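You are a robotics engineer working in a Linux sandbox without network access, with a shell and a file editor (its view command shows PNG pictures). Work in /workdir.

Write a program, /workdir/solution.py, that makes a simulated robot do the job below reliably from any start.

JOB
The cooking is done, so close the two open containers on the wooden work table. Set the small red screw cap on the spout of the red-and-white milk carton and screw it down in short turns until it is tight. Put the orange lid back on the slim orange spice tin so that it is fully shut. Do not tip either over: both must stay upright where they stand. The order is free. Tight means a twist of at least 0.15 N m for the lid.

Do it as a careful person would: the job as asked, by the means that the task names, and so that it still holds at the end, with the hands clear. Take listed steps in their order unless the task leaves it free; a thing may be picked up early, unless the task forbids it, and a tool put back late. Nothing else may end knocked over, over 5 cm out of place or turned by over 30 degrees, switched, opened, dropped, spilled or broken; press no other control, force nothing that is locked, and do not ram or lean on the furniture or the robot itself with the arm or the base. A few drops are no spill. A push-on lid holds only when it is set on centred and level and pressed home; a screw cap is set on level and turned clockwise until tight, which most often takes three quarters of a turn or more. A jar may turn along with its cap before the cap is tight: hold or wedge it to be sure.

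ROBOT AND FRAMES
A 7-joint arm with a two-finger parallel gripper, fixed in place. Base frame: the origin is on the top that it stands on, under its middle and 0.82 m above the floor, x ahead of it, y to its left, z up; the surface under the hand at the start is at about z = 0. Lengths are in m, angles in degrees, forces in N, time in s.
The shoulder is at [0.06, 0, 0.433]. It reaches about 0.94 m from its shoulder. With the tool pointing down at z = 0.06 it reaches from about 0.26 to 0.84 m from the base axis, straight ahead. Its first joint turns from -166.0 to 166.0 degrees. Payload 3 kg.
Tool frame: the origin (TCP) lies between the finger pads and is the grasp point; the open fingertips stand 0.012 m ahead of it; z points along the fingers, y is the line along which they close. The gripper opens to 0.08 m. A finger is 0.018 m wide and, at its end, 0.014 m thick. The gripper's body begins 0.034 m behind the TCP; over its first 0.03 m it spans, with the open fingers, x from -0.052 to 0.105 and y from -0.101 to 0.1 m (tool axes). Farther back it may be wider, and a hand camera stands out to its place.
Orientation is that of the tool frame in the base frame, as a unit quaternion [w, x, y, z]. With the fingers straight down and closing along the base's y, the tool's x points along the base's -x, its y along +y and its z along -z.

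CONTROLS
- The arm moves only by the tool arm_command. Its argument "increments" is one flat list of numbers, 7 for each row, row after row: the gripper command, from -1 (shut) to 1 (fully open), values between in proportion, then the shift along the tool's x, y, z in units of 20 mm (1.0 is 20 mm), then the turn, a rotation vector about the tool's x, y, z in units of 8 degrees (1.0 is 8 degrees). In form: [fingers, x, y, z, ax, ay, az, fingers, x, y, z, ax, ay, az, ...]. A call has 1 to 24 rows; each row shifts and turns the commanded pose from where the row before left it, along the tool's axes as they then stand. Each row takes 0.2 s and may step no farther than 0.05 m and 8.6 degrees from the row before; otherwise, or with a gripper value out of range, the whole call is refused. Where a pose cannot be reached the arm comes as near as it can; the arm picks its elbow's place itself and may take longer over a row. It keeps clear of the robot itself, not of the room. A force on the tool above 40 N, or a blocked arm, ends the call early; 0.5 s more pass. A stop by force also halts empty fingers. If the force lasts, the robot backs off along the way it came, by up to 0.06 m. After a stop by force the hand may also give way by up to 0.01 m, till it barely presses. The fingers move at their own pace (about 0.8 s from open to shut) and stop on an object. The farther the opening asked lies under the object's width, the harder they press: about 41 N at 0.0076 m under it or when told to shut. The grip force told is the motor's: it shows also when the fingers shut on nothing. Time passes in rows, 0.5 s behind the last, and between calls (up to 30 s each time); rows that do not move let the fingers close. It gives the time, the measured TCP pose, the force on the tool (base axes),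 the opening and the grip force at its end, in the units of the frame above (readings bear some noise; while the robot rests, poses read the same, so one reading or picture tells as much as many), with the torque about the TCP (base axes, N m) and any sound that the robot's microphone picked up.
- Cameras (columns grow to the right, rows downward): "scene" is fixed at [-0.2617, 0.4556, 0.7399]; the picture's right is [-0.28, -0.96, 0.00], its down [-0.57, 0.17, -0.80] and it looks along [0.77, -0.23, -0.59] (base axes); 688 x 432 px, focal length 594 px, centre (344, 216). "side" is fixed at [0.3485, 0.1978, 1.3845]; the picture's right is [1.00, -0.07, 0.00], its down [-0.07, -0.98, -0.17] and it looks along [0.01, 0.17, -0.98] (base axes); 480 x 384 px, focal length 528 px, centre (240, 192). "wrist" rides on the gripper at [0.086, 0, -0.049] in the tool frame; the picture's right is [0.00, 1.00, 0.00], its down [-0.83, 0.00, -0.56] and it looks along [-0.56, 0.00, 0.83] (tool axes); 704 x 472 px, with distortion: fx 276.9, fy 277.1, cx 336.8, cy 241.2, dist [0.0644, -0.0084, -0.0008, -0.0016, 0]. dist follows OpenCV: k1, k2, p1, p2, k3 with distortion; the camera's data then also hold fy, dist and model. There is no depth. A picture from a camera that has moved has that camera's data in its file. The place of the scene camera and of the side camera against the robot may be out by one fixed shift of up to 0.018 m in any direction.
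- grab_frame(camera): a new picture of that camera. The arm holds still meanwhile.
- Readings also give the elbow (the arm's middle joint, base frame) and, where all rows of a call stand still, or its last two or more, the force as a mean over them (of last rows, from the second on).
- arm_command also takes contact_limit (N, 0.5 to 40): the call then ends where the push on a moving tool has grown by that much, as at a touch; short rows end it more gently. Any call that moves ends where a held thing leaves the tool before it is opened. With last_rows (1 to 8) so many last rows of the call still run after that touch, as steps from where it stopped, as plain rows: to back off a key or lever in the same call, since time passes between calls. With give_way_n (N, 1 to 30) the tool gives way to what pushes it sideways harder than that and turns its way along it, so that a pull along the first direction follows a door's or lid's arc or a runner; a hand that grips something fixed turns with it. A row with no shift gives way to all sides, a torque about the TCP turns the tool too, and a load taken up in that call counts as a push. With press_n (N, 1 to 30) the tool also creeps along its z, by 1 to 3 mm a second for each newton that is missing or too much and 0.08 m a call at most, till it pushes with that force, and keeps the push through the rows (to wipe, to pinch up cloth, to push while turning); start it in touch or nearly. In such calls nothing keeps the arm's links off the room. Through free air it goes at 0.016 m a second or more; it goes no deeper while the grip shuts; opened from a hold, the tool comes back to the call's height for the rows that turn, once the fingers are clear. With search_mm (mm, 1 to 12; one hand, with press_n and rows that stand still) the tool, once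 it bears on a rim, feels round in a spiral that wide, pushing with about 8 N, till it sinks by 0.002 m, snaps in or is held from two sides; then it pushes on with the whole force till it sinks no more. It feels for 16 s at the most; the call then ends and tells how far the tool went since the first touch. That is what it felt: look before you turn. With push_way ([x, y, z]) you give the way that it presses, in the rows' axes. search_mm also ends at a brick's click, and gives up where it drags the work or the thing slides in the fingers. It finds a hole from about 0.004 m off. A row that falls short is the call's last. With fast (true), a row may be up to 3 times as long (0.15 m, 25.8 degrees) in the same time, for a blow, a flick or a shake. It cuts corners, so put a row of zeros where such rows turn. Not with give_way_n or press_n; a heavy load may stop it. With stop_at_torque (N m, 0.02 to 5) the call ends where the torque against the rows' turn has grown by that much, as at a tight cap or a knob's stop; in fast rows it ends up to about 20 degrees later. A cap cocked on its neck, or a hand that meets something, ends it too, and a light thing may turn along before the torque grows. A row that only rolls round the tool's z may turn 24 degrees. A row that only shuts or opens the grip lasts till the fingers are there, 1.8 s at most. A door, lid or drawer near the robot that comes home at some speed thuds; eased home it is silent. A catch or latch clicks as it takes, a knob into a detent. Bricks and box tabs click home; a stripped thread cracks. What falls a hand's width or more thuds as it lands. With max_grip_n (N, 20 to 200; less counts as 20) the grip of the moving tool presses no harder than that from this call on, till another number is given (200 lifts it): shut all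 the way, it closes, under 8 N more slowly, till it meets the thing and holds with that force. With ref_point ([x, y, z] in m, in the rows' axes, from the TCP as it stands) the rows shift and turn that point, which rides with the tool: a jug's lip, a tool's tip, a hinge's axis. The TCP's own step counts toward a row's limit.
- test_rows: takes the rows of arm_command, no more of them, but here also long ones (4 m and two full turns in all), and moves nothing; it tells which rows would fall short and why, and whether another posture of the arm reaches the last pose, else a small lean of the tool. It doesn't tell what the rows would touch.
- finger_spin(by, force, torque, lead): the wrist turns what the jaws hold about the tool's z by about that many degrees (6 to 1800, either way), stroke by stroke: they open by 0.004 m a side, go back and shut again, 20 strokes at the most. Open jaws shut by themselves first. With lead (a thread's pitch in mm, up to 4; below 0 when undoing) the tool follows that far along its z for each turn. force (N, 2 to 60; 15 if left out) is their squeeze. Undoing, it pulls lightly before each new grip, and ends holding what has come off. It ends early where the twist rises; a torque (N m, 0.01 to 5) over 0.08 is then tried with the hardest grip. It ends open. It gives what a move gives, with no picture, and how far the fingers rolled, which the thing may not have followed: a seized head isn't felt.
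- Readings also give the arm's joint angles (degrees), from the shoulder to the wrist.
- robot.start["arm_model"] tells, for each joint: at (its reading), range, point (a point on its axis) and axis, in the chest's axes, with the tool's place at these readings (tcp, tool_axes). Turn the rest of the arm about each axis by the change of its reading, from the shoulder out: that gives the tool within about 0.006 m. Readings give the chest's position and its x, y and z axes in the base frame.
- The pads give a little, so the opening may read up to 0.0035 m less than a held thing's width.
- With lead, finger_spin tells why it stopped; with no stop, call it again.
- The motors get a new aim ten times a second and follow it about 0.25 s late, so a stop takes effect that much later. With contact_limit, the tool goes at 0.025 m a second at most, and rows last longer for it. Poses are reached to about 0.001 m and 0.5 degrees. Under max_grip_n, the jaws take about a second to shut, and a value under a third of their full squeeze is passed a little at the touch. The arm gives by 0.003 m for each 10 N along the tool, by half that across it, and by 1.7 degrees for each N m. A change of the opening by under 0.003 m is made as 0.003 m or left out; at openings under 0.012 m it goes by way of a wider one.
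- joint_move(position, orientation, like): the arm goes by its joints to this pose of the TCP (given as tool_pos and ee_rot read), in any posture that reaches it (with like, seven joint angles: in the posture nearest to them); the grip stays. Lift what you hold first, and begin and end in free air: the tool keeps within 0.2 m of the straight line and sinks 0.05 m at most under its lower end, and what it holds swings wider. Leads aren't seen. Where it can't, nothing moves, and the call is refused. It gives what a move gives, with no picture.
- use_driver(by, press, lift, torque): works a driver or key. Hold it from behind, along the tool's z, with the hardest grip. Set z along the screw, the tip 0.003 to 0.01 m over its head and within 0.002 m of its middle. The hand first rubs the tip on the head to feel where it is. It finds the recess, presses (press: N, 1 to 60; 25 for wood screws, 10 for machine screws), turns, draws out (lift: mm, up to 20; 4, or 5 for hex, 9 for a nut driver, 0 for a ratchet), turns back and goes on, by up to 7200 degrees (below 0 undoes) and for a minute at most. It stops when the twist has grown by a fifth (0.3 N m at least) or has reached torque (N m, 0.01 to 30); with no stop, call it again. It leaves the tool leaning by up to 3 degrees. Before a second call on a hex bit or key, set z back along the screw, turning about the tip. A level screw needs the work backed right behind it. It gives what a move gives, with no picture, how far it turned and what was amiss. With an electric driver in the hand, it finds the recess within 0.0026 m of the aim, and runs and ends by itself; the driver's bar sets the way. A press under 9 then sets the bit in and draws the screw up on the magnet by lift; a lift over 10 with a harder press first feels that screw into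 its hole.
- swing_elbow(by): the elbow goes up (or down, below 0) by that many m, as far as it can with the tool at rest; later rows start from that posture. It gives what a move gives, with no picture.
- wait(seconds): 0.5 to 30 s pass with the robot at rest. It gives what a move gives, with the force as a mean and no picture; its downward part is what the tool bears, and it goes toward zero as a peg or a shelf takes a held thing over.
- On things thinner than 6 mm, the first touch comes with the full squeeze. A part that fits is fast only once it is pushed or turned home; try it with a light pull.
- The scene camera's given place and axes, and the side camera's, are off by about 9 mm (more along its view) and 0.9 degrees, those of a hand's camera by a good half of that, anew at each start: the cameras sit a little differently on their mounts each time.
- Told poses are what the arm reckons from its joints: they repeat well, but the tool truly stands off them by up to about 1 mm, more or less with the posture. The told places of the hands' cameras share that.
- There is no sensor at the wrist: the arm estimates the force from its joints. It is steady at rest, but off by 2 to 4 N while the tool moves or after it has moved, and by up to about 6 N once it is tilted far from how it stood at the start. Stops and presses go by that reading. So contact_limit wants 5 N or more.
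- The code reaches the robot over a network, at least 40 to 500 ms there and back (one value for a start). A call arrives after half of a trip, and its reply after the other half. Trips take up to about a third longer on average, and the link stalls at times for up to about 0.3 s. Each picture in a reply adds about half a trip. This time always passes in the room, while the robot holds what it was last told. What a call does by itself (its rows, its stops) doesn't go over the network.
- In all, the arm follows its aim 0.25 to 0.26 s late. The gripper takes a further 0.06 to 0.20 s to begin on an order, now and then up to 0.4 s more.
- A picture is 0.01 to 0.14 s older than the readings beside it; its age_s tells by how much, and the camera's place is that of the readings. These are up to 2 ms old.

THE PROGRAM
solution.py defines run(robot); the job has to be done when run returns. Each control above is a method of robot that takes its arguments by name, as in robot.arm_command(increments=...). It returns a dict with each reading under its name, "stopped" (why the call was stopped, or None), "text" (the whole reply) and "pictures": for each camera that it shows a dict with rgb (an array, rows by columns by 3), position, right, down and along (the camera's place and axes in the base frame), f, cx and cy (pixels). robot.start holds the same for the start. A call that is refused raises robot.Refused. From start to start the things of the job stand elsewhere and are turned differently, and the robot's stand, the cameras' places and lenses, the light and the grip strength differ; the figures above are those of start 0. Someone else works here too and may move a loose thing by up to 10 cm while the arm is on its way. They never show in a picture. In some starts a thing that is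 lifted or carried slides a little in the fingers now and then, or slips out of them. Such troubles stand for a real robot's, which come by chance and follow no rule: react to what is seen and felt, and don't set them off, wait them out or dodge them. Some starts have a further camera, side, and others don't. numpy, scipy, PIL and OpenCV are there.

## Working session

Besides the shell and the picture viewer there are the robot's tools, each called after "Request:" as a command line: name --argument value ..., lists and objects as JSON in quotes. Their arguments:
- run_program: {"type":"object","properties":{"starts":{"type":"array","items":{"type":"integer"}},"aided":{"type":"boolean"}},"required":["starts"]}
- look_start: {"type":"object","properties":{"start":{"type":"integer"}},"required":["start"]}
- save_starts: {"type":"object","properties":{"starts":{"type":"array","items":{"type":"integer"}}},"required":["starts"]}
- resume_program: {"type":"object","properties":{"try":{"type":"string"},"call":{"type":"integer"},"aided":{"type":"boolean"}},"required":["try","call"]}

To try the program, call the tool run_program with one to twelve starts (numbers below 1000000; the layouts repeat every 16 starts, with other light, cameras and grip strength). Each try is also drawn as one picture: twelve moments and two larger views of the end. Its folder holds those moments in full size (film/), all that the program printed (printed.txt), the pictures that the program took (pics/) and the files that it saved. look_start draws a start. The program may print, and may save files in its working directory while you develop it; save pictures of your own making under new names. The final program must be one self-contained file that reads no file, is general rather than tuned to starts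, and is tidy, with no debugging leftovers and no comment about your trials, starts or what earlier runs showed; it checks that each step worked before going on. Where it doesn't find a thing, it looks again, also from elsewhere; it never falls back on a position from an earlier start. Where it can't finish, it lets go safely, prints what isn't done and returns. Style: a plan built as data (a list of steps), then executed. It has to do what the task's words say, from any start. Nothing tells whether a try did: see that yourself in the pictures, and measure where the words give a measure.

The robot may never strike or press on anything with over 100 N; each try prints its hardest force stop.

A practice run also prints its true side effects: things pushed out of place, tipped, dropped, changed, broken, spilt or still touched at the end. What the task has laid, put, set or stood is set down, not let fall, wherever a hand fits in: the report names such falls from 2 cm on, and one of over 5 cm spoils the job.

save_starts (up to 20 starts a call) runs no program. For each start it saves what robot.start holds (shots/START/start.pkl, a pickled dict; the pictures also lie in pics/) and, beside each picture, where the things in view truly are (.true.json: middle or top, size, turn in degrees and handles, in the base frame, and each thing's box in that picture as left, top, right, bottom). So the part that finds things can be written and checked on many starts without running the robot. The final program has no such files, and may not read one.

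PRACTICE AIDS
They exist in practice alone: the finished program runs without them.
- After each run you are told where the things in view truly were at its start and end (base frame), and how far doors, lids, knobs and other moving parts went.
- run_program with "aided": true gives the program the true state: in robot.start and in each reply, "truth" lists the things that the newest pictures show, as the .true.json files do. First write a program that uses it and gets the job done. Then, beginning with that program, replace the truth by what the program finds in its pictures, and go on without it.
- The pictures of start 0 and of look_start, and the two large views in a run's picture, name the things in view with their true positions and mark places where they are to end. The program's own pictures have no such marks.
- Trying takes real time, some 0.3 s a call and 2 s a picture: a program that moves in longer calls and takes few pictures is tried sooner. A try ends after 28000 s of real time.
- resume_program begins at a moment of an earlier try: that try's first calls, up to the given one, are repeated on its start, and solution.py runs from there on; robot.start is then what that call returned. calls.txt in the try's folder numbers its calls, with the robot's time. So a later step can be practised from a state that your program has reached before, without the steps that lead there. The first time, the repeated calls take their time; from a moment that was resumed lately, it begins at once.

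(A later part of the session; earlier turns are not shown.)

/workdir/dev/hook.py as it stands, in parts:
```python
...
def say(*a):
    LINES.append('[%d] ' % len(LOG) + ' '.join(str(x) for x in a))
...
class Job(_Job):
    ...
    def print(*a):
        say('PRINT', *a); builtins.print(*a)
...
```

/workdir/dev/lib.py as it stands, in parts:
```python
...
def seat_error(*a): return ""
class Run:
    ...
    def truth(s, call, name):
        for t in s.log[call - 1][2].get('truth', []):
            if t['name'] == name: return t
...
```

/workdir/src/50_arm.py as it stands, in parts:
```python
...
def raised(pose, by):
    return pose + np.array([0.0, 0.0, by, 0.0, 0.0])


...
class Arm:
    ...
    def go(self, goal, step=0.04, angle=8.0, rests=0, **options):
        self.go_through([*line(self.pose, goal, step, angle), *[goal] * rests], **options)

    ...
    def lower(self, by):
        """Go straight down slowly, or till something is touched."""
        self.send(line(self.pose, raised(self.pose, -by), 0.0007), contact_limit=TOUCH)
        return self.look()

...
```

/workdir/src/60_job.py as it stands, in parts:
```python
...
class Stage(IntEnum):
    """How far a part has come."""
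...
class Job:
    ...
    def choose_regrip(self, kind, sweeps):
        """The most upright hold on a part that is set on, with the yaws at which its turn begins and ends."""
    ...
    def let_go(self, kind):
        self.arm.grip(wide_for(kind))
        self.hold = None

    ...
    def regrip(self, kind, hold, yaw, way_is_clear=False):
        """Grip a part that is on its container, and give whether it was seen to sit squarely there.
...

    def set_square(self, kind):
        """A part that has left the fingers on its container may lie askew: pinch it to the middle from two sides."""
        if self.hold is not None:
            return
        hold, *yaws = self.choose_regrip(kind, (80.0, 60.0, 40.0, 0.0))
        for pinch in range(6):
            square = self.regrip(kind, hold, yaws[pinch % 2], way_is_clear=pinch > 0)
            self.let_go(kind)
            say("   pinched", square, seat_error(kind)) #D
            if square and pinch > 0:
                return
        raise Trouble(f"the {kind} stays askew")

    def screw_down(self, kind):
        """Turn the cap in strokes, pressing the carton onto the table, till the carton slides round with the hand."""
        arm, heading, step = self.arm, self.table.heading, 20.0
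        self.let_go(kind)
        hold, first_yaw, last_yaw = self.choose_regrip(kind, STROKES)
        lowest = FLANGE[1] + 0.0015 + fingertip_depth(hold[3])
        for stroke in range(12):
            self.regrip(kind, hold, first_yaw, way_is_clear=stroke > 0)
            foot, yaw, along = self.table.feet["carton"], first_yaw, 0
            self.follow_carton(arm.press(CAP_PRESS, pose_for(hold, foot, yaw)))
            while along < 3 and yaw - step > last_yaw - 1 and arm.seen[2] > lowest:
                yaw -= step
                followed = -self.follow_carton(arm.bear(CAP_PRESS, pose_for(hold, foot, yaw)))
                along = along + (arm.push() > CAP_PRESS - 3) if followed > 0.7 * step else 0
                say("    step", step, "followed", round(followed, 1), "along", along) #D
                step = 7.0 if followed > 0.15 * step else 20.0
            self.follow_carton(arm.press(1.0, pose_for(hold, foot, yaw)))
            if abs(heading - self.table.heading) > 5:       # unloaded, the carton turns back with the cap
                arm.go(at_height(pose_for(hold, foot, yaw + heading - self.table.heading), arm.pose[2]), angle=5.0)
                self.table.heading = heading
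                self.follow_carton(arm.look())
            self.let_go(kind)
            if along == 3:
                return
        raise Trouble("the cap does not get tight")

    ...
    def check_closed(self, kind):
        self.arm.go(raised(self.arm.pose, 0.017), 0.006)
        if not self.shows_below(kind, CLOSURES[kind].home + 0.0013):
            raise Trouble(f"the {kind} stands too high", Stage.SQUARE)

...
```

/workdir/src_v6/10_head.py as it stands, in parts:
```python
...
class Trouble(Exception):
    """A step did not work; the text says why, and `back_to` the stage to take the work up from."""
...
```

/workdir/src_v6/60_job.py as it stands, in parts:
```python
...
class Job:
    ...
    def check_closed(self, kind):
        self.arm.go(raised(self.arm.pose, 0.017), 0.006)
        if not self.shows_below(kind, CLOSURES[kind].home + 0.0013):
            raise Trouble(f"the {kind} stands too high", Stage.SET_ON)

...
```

```bash
cd /workdir && for s in 45 44 10; do echo "=== $s"; grep -nE "FORCED DROP|pinched|underside|STEP|Could not|grip |step " runs/035_start$s/dbg.txt | cut -c1-220 | head -70; cat runs/035_start$s/printed.txt | head -20; done; cat dev/x_drop3.py
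```

```text
=== 45
1:[1] STEP calibrate the hand's camera 0.0
15:[15] STEP find the carton 21.4
22:[23] STEP see that the cap lies right side up 29.1
28:[29] STEP bring the cap into the open 36.6
90:[42]    grip 0.0263 26.2
94:[49] STEP pick up the cap 79.1
107:[63]    grip 0.0263 25.9
110:[66] STEP set the cap on the spout 106.8
120:[78]    FORCED DROP result [-0.0011 -0.0036  0.002 ] part [0.313, 0.365, 0.199] tilt 38 cont [0.314, 0.373] yaw -85.0 tilt 0 rel -56.0
121:[78] PRINT Could not set the cap on the spout: practice drop
122:[81] STEP see that the cap sits squarely 126.6
123:[81]    regrip 0.0 80.0 114.8945879576197 0.02
127:[87]       underside 0.1919 0.42 0.98 part [0.313, 0.365, 0.199] tilt 38 cont [0.314, 0.373] yaw -85.0 tilt 0 rel -56.0
129:[89]       underside 0.1981 0.0 0.8 part [0.313, 0.365, 0.199] tilt 38 cont [0.314, 0.373] yaw -85.0 tilt 0 rel -56.0
131:[91]       underside 0.1981 0.0 0.81 part [0.313, 0.365, 0.199] tilt 38 cont [0.314, 0.373] yaw -85.0 tilt 0 rel -56.0
132:[96]    grip 0.0277 26.1
133:[97]    pinched False part [0.315, 0.366, 0.199] tilt 39 cont [0.314, 0.373] yaw -85.0 tilt 0 rel -42.0
135:[100]       underside 0.1927 0.3 0.78 part [0.315, 0.366, 0.199] tilt 39 cont [0.314, 0.373] yaw -85.0 tilt 0 rel -42.0
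137:[102]       underside 0.198 0.0 0.89 part [0.315, 0.366, 0.199] tilt 39 cont [0.314, 0.373] yaw -85.0 tilt 0 rel -42.0
139:[104]       underside 0.1933 0.28 0.73 part [0.315, 0.366, 0.199] tilt 39 cont [0.314, 0.373] yaw -85.0 tilt 0 rel -42.0
140:[109]    grip 0.0274 25.7
141:[110]    pinched False part [0.315, 0.367, 0.2] tilt 45 cont [0.314, 0.374] yaw -84.0 tilt 0 rel -49.0
143:[113]       underside 0.1921 0.49 1.0 part [0.315, 0.367, 0.2] tilt 45 cont [0.314, 0.374] yaw -84.0 tilt 0 rel -49.0
145:[115]       underside 0.1909 0.49 1.0 part [0.315, 0.367, 0.2] tilt 45 cont [0.314, 0.374] yaw -84.0 tilt 0 rel -49.0
147:[117]       underside 0.1916 0.35 1.0 part [0.315, 0.367, 0.2] tilt 45 cont [0.314, 0.374] yaw -84.0 tilt 0 rel -49.0
148:[122]    grip 0.0269 26.0
149:[123]    pinched False part [0.316, 0.367, 0.2] tilt 45 cont [0.314, 0.374] yaw -84.0 tilt 0 rel -49.0
151:[126]       underside 0.1919 0.42 0.75 part [0.316, 0.367, 0.2] tilt 45 cont [0.314, 0.374] yaw -84.0 tilt 0 rel -49.0
153:[128]       underside 0.1921 0.28 0.75 part [0.316, 0.367, 0.2] tilt 45 cont [0.314, 0.374] yaw -84.0 tilt 0 rel -49.0
155:[130]       underside 0.1926 0.26 0.73 part [0.316, 0.367, 0.2] tilt 45 cont [0.314, 0.374] yaw -84.0 tilt 0 rel -49.0
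156:[135]    grip 0.0274 25.7
157:[136]    pinched False part [0.315, 0.368, 0.2] tilt 45 cont [0.314, 0.374] yaw -84.0 tilt 0 rel -51.0
159:[139]       underside 0.1915 0.63 1.0 part [0.315, 0.368, 0.2] tilt 45 cont [0.314, 0.374] yaw -84.0 tilt 0 rel -51.0
160:[142]    grip 0.0269 26.2
161:[143]    pinched True part [0.316, 0.368, 0.2] tilt 45 cont [0.314, 0.374] yaw -84.0 tilt 0 rel -44.0
162:[143] STEP screw the cap tight 226.5
163:[144]    regrip 0.0 100.0 124.91295185412582 0.02
167:[151]       underside 0.1907 0.48 1.0 part [0.316, 0.368, 0.2] tilt 45 cont [0.314, 0.374] yaw -84.0 tilt 0 rel -44.0
169:[153]       underside 0.1884 0.38 1.0 part [0.316, 0.368, 0.2] tilt 45 cont [0.314, 0.374] yaw -84.0 tilt 0 rel -44.0
171:[155]       underside 0.1887 0.4 1.0 part [0.316, 0.368, 0.2] tilt 45 cont [0.314, 0.374] yaw -84.0 tilt 0 rel -44.0
172:[160]    grip 0.0263 26.2
175:[174]     step 20.0 followed -0.0 along 0
177:[176]     step 20.0 followed -0.2 along 0
179:[178]     step 20.0 followed 1.0 along 0
181:[180]     step 20.0 followed -8.1 along 0
183:[182] PRINT Could not screw the cap tight: the carton's top is not where it was
189:[186] STEP screw the cap tight 282.4
190:[187]    regrip 0.0 100.0 125.01474518237532 0.02
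192:[191]       underside 0.197 0.42 0.29 part [0.299, 0.375, 0.197] tilt 34 cont [0.316, 0.381] yaw -101.0 tilt 0 rel -103.0
194:[193]       underside 0.1941 0.31 0.17 part [0.299, 0.375, 0.197] tilt 34 cont [0.316, 0.381] yaw -101.0 tilt 0 rel -103.0
196:[195]       underside 0.192 0.42 0.25 part [0.299, 0.375, 0.197] tilt 34 cont [0.316, 0.381] yaw -101.0 tilt 0 rel -103.0
197:[202]    grip 0.0272 26.4
200:[216]     step 20.0 followed 18.2 along 0
202:[218]     step 7.0 followed 7.0 along 0
204:[220]     step 7.0 followed 6.5 along 1
206:[222]     step 7.0 followed 6.4 along 2
208:[224]     step 7.0 followed 4.9 along 3
211:[235] STEP check the cap 347.3
213:[237]       underside 0.1912 0.35 0.46 part [0.31, 0.382, 0.2] tilt 45 cont [0.315, 0.384] yaw -87.0 tilt 0 rel -123.0
215:[239]       underside 0.1912 0.4 0.51 part [0.31, 0.382, 0.2] tilt 45 cont [0.315, 0.384] yaw -87.0 tilt 0 rel -123.0
217:[241]       underside 0.1921 0.47 0.54 part [0.31, 0.382, 0.2] tilt 45 cont [0.315, 0.384] yaw -87.0 tilt 0 rel -123.0
218:[242] PRINT Could not check the cap: the cap stands too high
219:[244] STEP screw the cap tight 357.4
220:[245]    regrip 0.0 100.0 125.60450021330038 0.02
224:[251]       underside 0.1917 0.31 0.58 part [0.31, 0.382, 0.2] tilt 45 cont [0.315, 0.384] yaw -87.0 tilt 0 rel -123.0
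226:[253]       underside 0.1916 0.4 0.58 part [0.31, 0.382, 0.2] tilt 45 cont [0.315, 0.384] yaw -87.0 tilt 0 rel -123.0
228:[255]       underside 0.192 0.48 0.59 part [0.31, 0.382, 0.2] tilt 45 cont [0.315, 0.384] yaw -87.0 tilt 0 rel -123.0
229:[260]    grip 0.0274 26.0
232:[272]     step 20.0 followed 18.7 along 0
234:[274]     step 7.0 followed 5.1 along 1
Could not set the cap on the spout: practice drop
Could not screw the cap tight: the carton's top is not where it was
Could not check the cap: the cap stands too high
Could not check the cap: the cap stands too high
Could not check the cap: the cap stands too high
Could not check the cap: the cap stands too high
Could not check the cap: the cap stands too high
Could not screw the cap tight: the carton's top is not where it was
Could not set the lid on the tin: practice drop
Could not see that the lid sits squarely: the fingers shut to 0.039 m, not on the lid
Could not see that the lid lies right side up: the lid is nowhere to be seen
Could not see that the lid lies right side up: the lid is nowhere to be seen
Could not see that the lid lies right side up: the lid is nowhere to be seen
Could not see that the lid lies right side up: the lid is nowhere to be seen
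Could not see that the lid lies right side up: the lid is nowhere to be seen
Could not see that the lid lies right side up: the lid is nowhere to be seen
Not done: screw the cap tight; check the cap; see that the lid lies right side up; bring the lid into the open; pick up the lid; set the lid on the tin; see that the lid sits squarely; press the lid home; check the lid
=== 44
1:[1] STEP calibrate the hand's camera 0.0
15:[15] STEP find the carton 16.9
22:[23] STEP see that the cap lies right side up 22.1
28:[29] STEP bring the cap into the open 28.0
31:[29] STEP pick up the cap 28.0
42:[40]    grip 0.0264 24.5
45:[43] STEP set the cap on the spout 44.9
53:[53]    FORCED DROP result [ 0.0044 -0.      0.002 ] part [0.365, 0.421, 0.199] tilt 39 cont [0.372, 0.416] yaw 138.0 tilt 0 rel -12.0
54:[53] PRINT Could not set the cap on the spout: practice drop
55:[56] STEP see that the cap sits squarely 59.7
56:[56]    regrip 0.0 80.0 113.23473859629829 0.02
58:[60]       underside 0.1918 0.43 0.4 part [0.365, 0.421, 0.199] tilt 39 cont [0.372, 0.416] yaw 138.0 tilt 0 rel -12.0
60:[62]       underside 0.1919 0.52 0.43 part [0.365, 0.421, 0.199] tilt 39 cont [0.372, 0.416] yaw 138.0 tilt 0 rel -12.0
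62:[64]       underside 0.1927 0.6 0.5 part [0.365, 0.421, 0.199] tilt 39 cont [0.372, 0.416] yaw 138.0 tilt 0 rel -12.0
63:[69]    grip 0.0266 25.5
64:[70]    pinched False part [0.372, 0.416, 0.199] tilt 0 cont [0.372, 0.416] yaw 138.0 tilt 0 rel -39.0
66:[73]       underside 0.1932 1.0 1.0 part [0.372, 0.416, 0.199] tilt 0 cont [0.372, 0.416] yaw 138.0 tilt 0 rel -39.0
67:[76]    grip 0.0264 24.9
68:[77]    pinched True part [0.372, 0.416, 0.199] tilt 0 cont [0.372, 0.416] yaw 138.0 tilt 0 rel -39.0
69:[77] STEP screw the cap tight 85.0
70:[78]    regrip 0.0 100.0 123.21833944372291 0.02
74:[85]       underside 0.193 1.0 0.71 part [0.372, 0.416, 0.199] tilt 0 cont [0.372, 0.416] yaw 138.0 tilt 0 rel -39.0
75:[88]    grip 0.0262 25.2
78:[104]     step 20.0 followed -0.0 along 0
80:[106]     step 20.0 followed -0.4 along 0
82:[108]     step 20.0 followed 0.1 along 0
84:[110]     step 20.0 followed 0.1 along 0
86:[112]     step 20.0 followed -0.3 along 0
89:[122]       underside 0.1918 0.95 0.77 part [0.372, 0.416, 0.198] tilt 0 cont [0.372, 0.416] yaw 137.0 tilt 0 rel -139.0
90:[125]    grip 0.026 25.0
93:[141]     step 20.0 followed -0.0 along 0
95:[143]     step 20.0 followed -0.2 along 0
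97:[145]     step 20.0 followed -0.0 along 0
99:[147]     step 20.0 followed 0.4 along 0
101:[149]     step 20.0 followed -0.3 along 0
104:[161]       underside 0.1909 0.95 0.72 part [0.372, 0.416, 0.197] tilt 0 cont [0.372, 0.416] yaw 137.0 tilt 0 rel 120.0
105:[164]    grip 0.0264 24.4
108:[180]     step 20.0 followed 0.2 along 0
110:[182]     step 20.0 followed -0.3 along 0
112:[184]     step 20.0 followed 2.0 along 0
115:[186]     step 20.0 followed 5.2 along 0
117:[188]     step 7.0 followed 5.7 along 1
119:[190]     step 7.0 followed 6.4 along 2
123:[206]       underside 0.1901 0.95 0.62 part [0.372, 0.416, 0.196] tilt 0 cont [0.372, 0.416] yaw 138.0 tilt 0 rel 51.0
124:[209]    grip 0.0264 25.3
127:[223]     step 7.0 followed 4.9 along 0
129:[225]     step 7.0 followed 3.8 along 0
131:[227]     step 7.0 followed 4.5 along 0
133:[229]     step 7.0 followed 4.9 along 1
135:[231]     step 7.0 followed 7.3 along 1
137:[233]     step 7.0 followed 6.4 along 2
139:[235]     step 7.0 followed 6.9 along 3
142:[246] STEP check the cap 238.2
144:[248]       underside 0.1901 1.0 0.92 part [0.371, 0.416, 0.196] tilt 0 cont [0.371, 0.416] yaw 138.0 tilt 0 rel 51.0
145:[250] STEP calibrate the hand's camera 241.5
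146:[250] STEP find the tin 241.5
155:[258] STEP see that the lid lies right side up 248.9
159:[264] STEP bring the lid into the open 254.5
184:[277]    grip 0.0488 24.7
191:[287] STEP pick up the lid 314.9
203:[302]    grip 0.0488 24.4
207:[305] STEP set the lid on the tin 339.7
218:[317]    FORCED DROP result [-0.0071  0.0032  0.002 ] part [0.496, 0.654, 0.116] tilt 0 cont [0.504, 0.651] yaw -52.0 tilt 0 rel -84.0
219:[317] PRINT Could not set the lid on the tin: practice drop
220:[320] STEP see that the lid sits squarely 358.5
221:[320]    regrip 0.0 80.0 117.28038205853761 0.02
224:[326]       underside 0.096 0.28 0.03 part [0.496, 0.654, 0.116] tilt 0 cont [0.504, 0.651] yaw -52.0 tilt 0 rel -84.0
225:[328]       underside 0.0988 0.35 0.13 part [0.496, 0.654, 0.116] tilt 0 cont [0.504, 0.651] yaw -52.0 tilt 0 rel -84.0
226:[330]       underside 0.0967 0.27 0.01 part [0.496, 0.654, 0.116] tilt 0 cont [0.504, 0.651] yaw -52.0 tilt 0 rel -84.0
227:[337]    grip 0.039 25.1
Could not set the cap on the spout: practice drop
Could not set the lid on the tin: practice drop
Could not see that the lid sits squarely: the fingers shut to 0.039 m, not on the lid
Could not see that the lid lies right side up: the lid is nowhere to be seen
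Could not see that the lid lies right side up: the lid is nowhere to be seen
Could not see that the lid lies right side up: the lid is nowhere to be seen
Could not see that the lid lies right side up: the lid is nowhere to be seen
Could not see that the lid lies right side up: the lid is nowhere to be seen
Could not see that the lid lies right side up: the lid is nowhere to be seen
Not done: see that the lid lies right side up; bring the lid into the open; pick up the lid; set the lid on the tin; see that the lid sits squarely; press the lid home; check the lid
=== 10
1:[1] STEP calibrate the hand's camera 0.0
15:[15] STEP find the carton 17.5
20:[21] STEP see that the cap lies right side up 21.6
26:[27] STEP bring the cap into the open 27.9
59:[38]    grip 0.0262 23.3
63:[45] STEP pick up the cap 65.3
75:[59]    grip 0.0265 23.3
78:[62] STEP set the cap on the spout 84.8
85:[74]    FORCED DROP result [0.0047 0.0005 0.002 ] part [0.341, 0.203, 0.199] tilt 38 cont [0.334, 0.202] yaw 4.0 tilt 0 rel 115.0
86:[74] PRINT Could not set the cap on the spout: practice drop
87:[77] STEP see that the cap sits squarely 99.4
88:[77]    regrip 0.0 80.0 96.22142194983377 0.02
92:[83]       underside 0.1981 0.0 0.68 part [0.341, 0.203, 0.199] tilt 38 cont [0.334, 0.202] yaw 4.0 tilt 0 rel 115.0
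94:[85]       underside 0.1981 0.0 0.76 part [0.341, 0.203, 0.199] tilt 38 cont [0.334, 0.202] yaw 4.0 tilt 0 rel 115.0
96:[87]       underside 0.197 0.0 0.74 part [0.341, 0.203, 0.199] tilt 38 cont [0.334, 0.202] yaw 4.0 tilt 0 rel 115.0
97:[92]    grip 0.0274 22.5
98:[93]    pinched False part [0.339, 0.2, 0.2] tilt 45 cont [0.333, 0.201] yaw 1.0 tilt 0 rel 119.0
100:[96]       underside 0.1915 0.64 0.29 part [0.339, 0.2, 0.2] tilt 45 cont [0.333, 0.201] yaw 1.0 tilt 0 rel 119.0
101:[99]    grip 0.0276 22.9
102:[100]    pinched True part [0.339, 0.201, 0.2] tilt 45 cont [0.333, 0.201] yaw 1.0 tilt 0 rel 125.0
103:[100] STEP screw the cap tight 127.7
104:[101]    regrip 0.0 100.0 106.17234981331266 0.02
108:[108]       underside 0.1921 0.26 0.71 part [0.339, 0.201, 0.2] tilt 45 cont [0.333, 0.201] yaw 1.0 tilt 0 rel 125.0
110:[110]       underside 0.1974 0.0 0.79 part [0.339, 0.201, 0.2] tilt 45 cont [0.333, 0.201] yaw 1.0 tilt 0 rel 125.0
112:[112]       underside 0.1969 0.0 0.75 part [0.339, 0.201, 0.2] tilt 45 cont [0.333, 0.201] yaw 1.0 tilt 0 rel 125.0
113:[117]    grip 0.0276 23.0
116:[127]     step 20.0 followed 12.6 along 0
118:[129]     step 7.0 followed 0.2 along 0
121:[131]     step 20.0 followed 3.7 along 0
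123:[133]     step 7.0 followed 6.4 along 1
125:[135]     step 7.0 followed 10.5 along 1
127:[137]     step 7.0 followed 4.9 along 0
129:[139]     step 7.0 followed 7.1 along 1
131:[141]     step 7.0 followed 7.1 along 2
133:[143]     step 7.0 followed 7.3 along 3
137:[154] STEP check the cap 187.7
139:[156]       underside 0.1978 0.0 0.89 part [0.338, 0.2, 0.2] tilt 45 cont [0.332, 0.204] yaw 3.0 tilt 0 rel 84.0
141:[158]       underside 0.1922 0.33 0.73 part [0.338, 0.2, 0.2] tilt 45 cont [0.332, 0.204] yaw 3.0 tilt 0 rel 84.0
143:[160]       underside 0.198 0.0 0.88 part [0.338, 0.2, 0.2] tilt 45 cont [0.332, 0.204] yaw 3.0 tilt 0 rel 84.0
144:[161] PRINT Could not check the cap: the cap stands too high
145:[163] STEP screw the cap tight 196.8
146:[164]    regrip 0.0 100.0 106.5281658114877 0.02
150:[170]       underside 0.1967 0.0 0.95 part [0.338, 0.2, 0.2] tilt 45 cont [0.332, 0.204] yaw 3.0 tilt 0 rel 84.0
152:[172]       underside 0.1985 0.0 0.91 part [0.338, 0.2, 0.2] tilt 45 cont [0.332, 0.204] yaw 3.0 tilt 0 rel 84.0
154:[174]       underside 0.1966 0.0 0.94 part [0.338, 0.2, 0.2] tilt 45 cont [0.332, 0.204] yaw 3.0 tilt 0 rel 84.0
155:[179]    grip 0.0281 22.5
158:[191]     step 20.0 followed 5.8 along 0
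160:[193]     step 7.0 followed 2.4 along 0
162:[195]     step 7.0 followed 0.8 along 0
164:[197]     step 20.0 followed 14.6 along 0
166:[199]     step 7.0 followed 6.1 along 1
168:[201]     step 7.0 followed 3.1 along 0
170:[203]     step 7.0 followed -0.4 along 0
172:[205]     step 20.0 followed 3.8 along 0
176:[217]       underside 0.1889 0.36 0.96 part [0.329, 0.2, 0.2] tilt 45 cont [0.33, 0.206] yaw -26.0 tilt 0 rel 50.0
178:[219]       underside 0.1906 0.24 1.0 part [0.329, 0.2, 0.2] tilt 45 cont [0.33, 0.206] yaw -26.0 tilt 0 rel 50.0
180:[221]       underside 0.1908 0.24 1.0 part [0.329, 0.2, 0.2] tilt 45 cont [0.33, 0.206] yaw -26.0 tilt 0 rel 50.0
181:[228]    grip 0.0278 23.1
184:[240]     step 7.0 followed 0.2 along 0
186:[242]     step 20.0 followed 2.1 along 0
188:[244]     step 20.0 followed -1.0 along 0
190:[246]     step 20.0 followed 0.6 along 0
192:[248]     step 20.0 followed -1.8 along 0
196:[260]       underside 0.1903 0.26 0.73 part [0.324, 0.2, 0.199] tilt 39 cont [0.331, 0.207] yaw -29.0 tilt 0 rel 34.0
198:[262]       underside 0.199 0.0 0.58 part [0.324, 0.2, 0.199] tilt 39 cont [0.331, 0.207] yaw -29.0 tilt 0 rel 34.0
200:[264]       underside 0.1994 0.0 0.58 part [0.324, 0.2, 0.199] tilt 39 cont [0.331, 0.207] yaw -29.0 tilt 0 rel 34.0
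201:[271]    grip 0.0269 22.2
204:[283]     step 20.0 followed 0.0 along 0
206:[285]     step 20.0 followed -0.1 along 0
208:[287]     step 20.0 followed 0.2 along 0
Could not set the cap on the spout: practice drop
Could not check the cap: the cap stands too high
Could not set the lid on the tin: practice drop
Both containers are closed.

# practice only: leaves each part once askew on its container, to exercise the recovery
_hook = _Job.hook_on
DROP = {}
def hook_on(self, kind, rim, yaw):
    if kind in DROP: return _hook(self, kind, rim, yaw)
    DROP[kind] = 1
    rng = np.random.default_rng(int(abs(rim[0]) * 1e7) % 100000)
    off = turn('z', rng.uniform(0, 360)) @ [rng.uniform(0.003, 0.006) + (0.002 if kind == 'lid' else 0), 0, 0.002]
    arm = self.arm
    arm.settle(pose_for(self.hold, rim + off, yaw))
    arm.grip(wide_for(kind)); arm.go(raised(arm.pose, 0.025)); arm.grip(0.0); arm.look()
    say('   FORCED DROP result', off, seat_error(kind))
    raise Trouble('practice drop')
_Job.hook_on = hook_on
```

```bash
cd /workdir && sed -n 218,232p runs/035_start44/dbg.txt | cut -c1-250; sed -n 1,60p dev/lib.py; sed -n 325,340p runs/035_start44/calls.txt | cut -c1-200
```

```text
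[317]    FORCED DROP result [-0.0071  0.0032  0.002 ] part [0.496, 0.654, 0.116] tilt 0 cont [0.504, 0.651] yaw -52.0 tilt 0 rel -84.0
[317] PRINT Could not set the lid on the tin: practice drop
[320] STEP see that the lid sits squarely 358.5
[320]    regrip 0.0 80.0 117.28038205853761 0.02
[322]    posture from [ 51.4  57.9   8.5  52.6  -7.8  70.  -58.9] to [ 55.7  57.5   0.   52.9  -0.   69.6 -61.5] [  0.5034   0.6509   0.27   117.2804   0.    ] 361.6
[324]    posture now [54.6, 57.6, 2.3, 52.6, -2.2, 69.8, -60.7] [  0.5028   0.6512   0.2699 117.3938  -0.1347] 362.5 None
[326]       underside 0.096 0.28 0.03 part [0.496, 0.654, 0.116] tilt 0 cont [0.504, 0.651] yaw -52.0 tilt 0 rel -84.0
[328]       underside 0.0988 0.35 0.13 part [0.496, 0.654, 0.116] tilt 0 cont [0.504, 0.651] yaw -52.0 tilt 0 rel -84.0
[330]       underside 0.0967 0.27 0.01 part [0.496, 0.654, 0.116] tilt 0 cont [0.504, 0.651] yaw -52.0 tilt 0 rel -84.0
[337]    grip 0.039 25.1
[337] PRINT Could not see that the lid sits squarely: the fingers shut to 0.039 m, not on the lid
[340] STEP see that the lid lies right side up 381.9
[340]   look for lid from [  0.2937   0.3797   0.42    52.2804 -10.    ]
[342]    recognise tin 0.92 [ 0.5005  0.6455 -0.    ] 0.87 err [-3.5 -5.5]
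[342]    (weak lid 0.44 err [ 9.4 -5.7] )
import pickle, glob, sys, os
src = ''.join(open(f).read() for f in sorted(glob.glob('/workdir/src/*.py')))
exec(src)
np.set_printoptions(precision=4, suppress=True, linewidth=200)
def say(*a): pass
def err(*a): return ""
def near_truth(*a): return False
def seat_error(*a): return ""
class Run:
    def __init__(s, name):
        s.dir = name if name.startswith('/') else glob.glob('/workdir/runs/%s*' % name)[0]
        d = pickle.load(open(s.dir + '/log.pkl', 'rb')); s.__dict__.update(d)
        files = sorted((f for f in glob.glob(s.dir + '/pics/*.png') if not os.path.basename(f).startswith('000')), key=lambda f: int(os.path.basename(f).split('_')[0]))
        calls = [i + 1 for i, (n, k, r) in enumerate(s.log) if r['pictures']]
        assert len(files) == len(calls), (len(files), len(calls))
        s.file = dict(zip(calls, files))
    def view(s, call, mount=None):
        p = dict(list(s.log[call - 1][2]['pictures'].values())[0]); p['rgb'] = cv2.imread(s.file[call])[:, :, ::-1].copy()
        return View(p, s.mount if mount is None else mount)
    def truth(s, call, name):
        for t in s.log[call - 1][2].get('truth', []):
            if t['name'] == name: return t
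if __name__ == '__main__':
    r = Run(sys.argv[1]); cols, sc, box = sys.argv[2:5]
    os.system('rm -f /workdir/v/a.png')
    ims = []
    for c in map(int, sys.argv[5:]):
        im = cv2.imread(r.file[c])
        if box != 'all':
            x0, y0, x1, y1 = map(int, box.split(',')); im = im[y0:y1, x0:x1]
        im = cv2.resize(im, None, fx=float(sc), fy=float(sc), interpolation=cv2.INTER_CUBIC if float(sc) > 1 else cv2.INTER_AREA)
        if ims: im = cv2.resize(im, ims[0].shape[1::-1])
        cv2.putText(im, str(c), (3, 14), 0, 0.5, (0, 255, 0), 1); ims.append(im)
    cols = int(cols)
    while len(ims) % cols: ims.append(ims[0] * 0)
    cv2.imwrite('/workdir/v/a.png', np.vstack([np.hstack(ims[i:i + cols]) for i in range(0, len(ims), cols)]))
325 364.6 s arm_command
326 364.8 s grab_frame
327 366.1 s arm_command
328 366.3 s grab_frame
329 367.6 s arm_command
330 367.9 s grab_frame
331 369.3 s arm_command
332 373.1 s arm_command
333 374.4 s arm_command
334 374.5 s grab_frame
335 375.8 s arm_command
336 376.0 s grab_frame
337 377.8 s arm_command
338 377.9 s grab_frame
339 379.3 s arm_command
340 381.9 s arm_command
```

```bash
cd /workdir && cat dev/hook.py; cat dev/sum.sh
```

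```text
# ---- development only
import pickle, time, traceback
np.set_printoptions(precision=4, suppress=True, linewidth=200)
TRUTH = {}
NAMES = {'carton': 'milk carton', 'tin': 'cinnamon tin', 'cap': 'lid', 'lid': 'cinnamon tin lid'}
LOG = []
LINES = []
def say(*a):
    LINES.append('[%d] ' % len(LOG) + ' '.join(str(x) for x in a))
def err(kind, foot):
    t = TRUTH.get(NAMES[kind])
    return '' if t is None else 'err %s' % np.round((np.array(foot[:2]) - t['centre'][:2]) * 1000, 1)
def near_truth(kind, foot):
    t = TRUTH.get(NAMES[kind])
    return t is not None and apart(foot, t['centre']) < 0.02
def true_hold(kind, view):
    t = TRUTH.get(NAMES[kind])
    if t is None: return ''
    p, R = view.tool()
    return 'true mid %s tilt %s' % (np.round((np.array(t['centre']) - p) @ R * 1000, 1), t.get('tilt'))
def seat_error(kind):
    t, c = TRUTH.get(NAMES[kind]), TRUTH.get(NAMES[CLOSURES[kind].container])
    if t is None or c is None: return ''
    return 'part %s tilt %s cont %s yaw %s tilt %s rel %s' % (t['centre'], t.get('tilt'), c['centre'][:2], c['yaw'], c.get('tilt'), (t['yaw'] - c['yaw'] + 180) % 360 - 180)
WATCH = {}
def watch(rep):
    for t in rep.get('truth', []) or []:
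        key = t['name']
        if key not in NAMES.values() and ('almond' in key or 'centre' not in t): continue
        if 'centre' not in t: continue
        c = np.array(t['centre']); held = False
        if 'tool_pos' in rep and key in ('lid', 'cinnamon tin lid'):
            q = rep['ee_rot']; R = Rotation.from_quat([q[1], q[2], q[3], q[0]]).as_matrix()
            rel = (c - rep['tool_pos']) @ R
            held = np.linalg.norm(rel) < 0.03 and rep['gripper_force'] > 10
            if held:
                now = np.r_[rel * 1000, wrap(t['yaw'] - yaw_and_lean(R, 0)[0], 360), t['tilt'], yaw_and_lean(R, 0)[1]]
                old = WATCH.get(key + 'h')
                if old is not None and c[2] > 0.02 and (np.abs(now - old)[:3].max() > 2.2 or abs(wrap(now[3] - old[3], 360)) > 5): say('   TRUE SLIDE', key, old.round(1), '->', now.round(1), 'z', c[2])
                WATCH[key + 'h'] = now; WATCH[key] = c; continue
            WATCH.pop(key + 'h', None)
        elif key in ('lid', 'cinnamon tin lid') and key + 'h' in WATCH: continue
        if key in WATCH and np.linalg.norm(WATCH[key] - c) > 0.008 and key in (*NAMES.values(), 'glazed bowl', 'green-banded coffee cup', 'chocolate box', 'noodle box'): say('   TRUE MOVE', key, WATCH[key], '->', c, 'tilt', t.get('tilt'))
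        WATCH[key] = c
class Tap:
    def __init__(s, robot):
        s._r = robot; s.start = robot.start; s.Refused = robot.Refused; s._note(robot.start)
    def _note(s, rep):
        for t in rep.get('truth', []) or []: TRUTH[t['name']] = t
    def __getattr__(s, name):
        def call(**k):
            rep = getattr(s._r, name)(**k); s._note(rep)
            slim = {a: b for a, b in rep.items() if a != 'pictures'}
            slim['pictures'] = {c: {a: b for a, b in p.items() if a != 'rgb'} for c, p in rep.get('pictures', {}).items()}
            LOG.append((name, k, slim))
            if rep.get('heard'): say('   HEARD', rep['heard'])
            watch(rep)
            return rep
        return call
_run, _Job = run, Job
JOBS = []
class Job(_Job):
    def __init__(s, robot):
        _Job.__init__(s, robot); JOBS.append(s)
def run(robot):
    import builtins
    global print
    def print(*a):
        say('PRINT', *a); builtins.print(*a)
    t0 = time.process_time()
    try:
        _run(Tap(robot))
    except Exception:
        say(traceback.format_exc()); builtins.print(traceback.format_exc())
    finally:
        say('cpu', time.process_time() - t0)
        open('dbg.txt', 'w').write('\n'.join(LINES) + '\n')
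        j = JOBS[-1] if JOBS else None
        pickle.dump(dict(log=LOG, mount=j and j.arm.mount, clutter=j and j.table.clutter, feet=j and j.table.feet), open('log.pkl', 'wb'))
#!/bin/bash
# sum.sh RUNPREFIX : short digest of each try
cd /workdir
for d in runs/$1*; do echo "== $d"; grep -E 'PRINT|TRUE|SLID|HEARD|Traceback|Error|calibrated|grasp|lowered|regrip|check|cpu|stopped' $d/dbg.txt | grep -v 'as much as was asked' | cut -c1-${2:-170}; done
```

```bash
cd /workdir && python dev/lib.py 035_start44 3 0.6 all 326 330 334 336 338 342; python - <<'E'
import sys; sys.path.insert(0,'dev')
from lib import *
r=Run('035_start44')
for c in range(324,343):
    n,k,rep=r.log[c-1]
    t=r.truth(c,'cinnamon tin lid'); tt=r.truth(c,'cinnamon tin')
    print(c,n,rep.get('tool_pos'),rep.get('gripper_width'),rep.get('wrist_force'),rep.get('heard'), t and (t['centre'],t['tilt']), tt and (tt['centre'],tt['tilt']))
E
```

```text
324 grab_frame None None None None None ([0.504, 0.651, 0.054], 0)
325 arm_command [0.5028, 0.6509, 0.129] 0.066 [-0.8, 0.6, -0.4] None None ([0.504, 0.651, 0.054], 0)
326 grab_frame None None None None None ([0.504, 0.651, 0.054], 0)
327 arm_command [0.5031, 0.651, 0.1432] 0.066 [-1.5, 0.9, -2.5] None None ([0.504, 0.651, 0.054], 0)
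328 grab_frame None None None None None ([0.504, 0.651, 0.054], 0)
329 arm_command [0.5028, 0.651, 0.159] 0.066 [-0.4, 0.3, -2.3] None None ([0.504, 0.651, 0.054], 0)
330 grab_frame None None None None None ([0.504, 0.651, 0.054], 0)
331 arm_command [0.5032, 0.6511, 0.1743] 0.066 [0.0, 0.8, -1.1] None None ([0.504, 0.651, 0.054], 0)
332 arm_command [0.5043, 0.6494, 0.1122] 0.08 [-0.2, 0.5, -1.0] None None ([0.504, 0.651, 0.054], 0)
333 arm_command [0.5041, 0.6493, 0.1117] 0.08 [-0.2, 0.8, 0.2] None None ([0.504, 0.651, 0.054], 0)
334 grab_frame None None None None None ([0.504, 0.651, 0.054], 0)
335 arm_command [0.5039, 0.6502, 0.1115] 0.08 [-1.0, -0.1, -1.0] None None ([0.504, 0.651, 0.054], 0)
336 grab_frame None None None None None ([0.504, 0.651, 0.054], 0)
337 arm_command [0.5032, 0.6503, 0.1116] 0.039 [-0.2, 0.9, -0.8] None None ([0.504, 0.651, 0.054], 1)
338 grab_frame None None None None None ([0.504, 0.651, 0.054], 1)
339 arm_command [0.5031, 0.6503, 0.1115] 0.066 [-0.4, 0.9, -0.8] None None ([0.504, 0.651, 0.054], 0)
340 arm_command [0.5035, 0.6507, 0.2999] 0.066 [-0.6, 0.1, -0.9] None None ([0.504, 0.651, 0.054], 0)
341 arm_command [0.2934, 0.3789, 0.4189] 0.066 [0.5, 0.8, -1.3] None None ([0.504, 0.651, 0.054], 0)
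342 grab_frame None None None None None ([0.504, 0.651, 0.054], 0)
```

View /workdir/v/a.png

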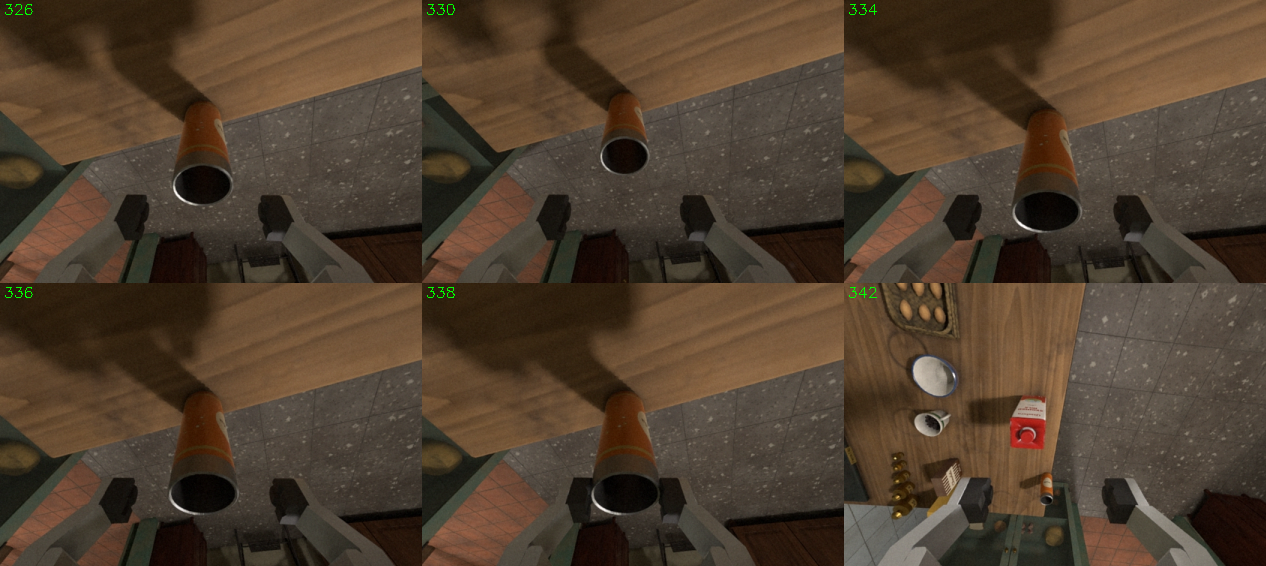

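```bash
cd /workdir && cp -r src src_v7 && python - <<'E'
import re
p='src/60_job.py'; s=open(p).read()
old=s[s.index('    def set_square(self, kind):'):s.index('    def screw_down(self, kind):')]
new='''    def set_square(self, kind):
        """A part that has left the fingers on its container may lie askew: pinch it to the middle from two sides."""
        if self.hold is not None:
            return
        (hold, *yaws), sides_square = self.choose_regrip(kind, (80.0, 60.0, 40.0, 0.0)), 0
        for pinch in range(8):
            square = self.regrip(kind, hold, yaws[pinch % 2], way_is_clear=pinch > 0)
            sides_square = sides_square + 1 if square else 0
            if not square:      # eased up, it comes free of the rim
                self.arm.go(raised(self.arm.pose, 0.006), 0.001)
                self.arm.lower(0.006)
            self.let_go(kind)
            say("   pinched", square, seat_error(kind)) #D
            if sides_square == 2:
                return
        raise Trouble(f"the {kind} stays askew")

'''
s=s.replace(old,new)
s=s.replace('''            self.regrip(kind, hold, first_yaw, way_is_clear=stroke > 0)
''','''            if not self.regrip(kind, hold, first_yaw, way_is_clear=stroke > 0):
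                raise Trouble("the cap sits askew", Stage.SET_ON)
''')
s=s.replace('''stands too high", Stage.SQUARE)''','''stands too high", Stage.SET_ON)''')
open(p,'w').write(s)
E
./build.sh dev dev/x_drop3.py
# how well do seated caps agree, in all earlier aided runs
grep -h "underside" runs/03[0-3]*/dbg.txt | grep "tilt 0 cont" | awk '$3>0.15{print int($4*10)/10}' | sort | uniq -c;  grep -h "underside" runs/03[0-3]*/dbg.txt | grep "tilt 0 cont" | awk '$3<0.15{print "lid", int($4*10)/10}' | sort | uniq -c
```

```text
1553 solution.py
      3 0
      4 0.2
      2 0.4
      3 0.8
     41 0.9
     42 1
      3 lid 0.4
      1 lid 0.5
      2 lid 0.6
      7 lid 0.7
     18 lid 0.8
      3 lid 0.9
```

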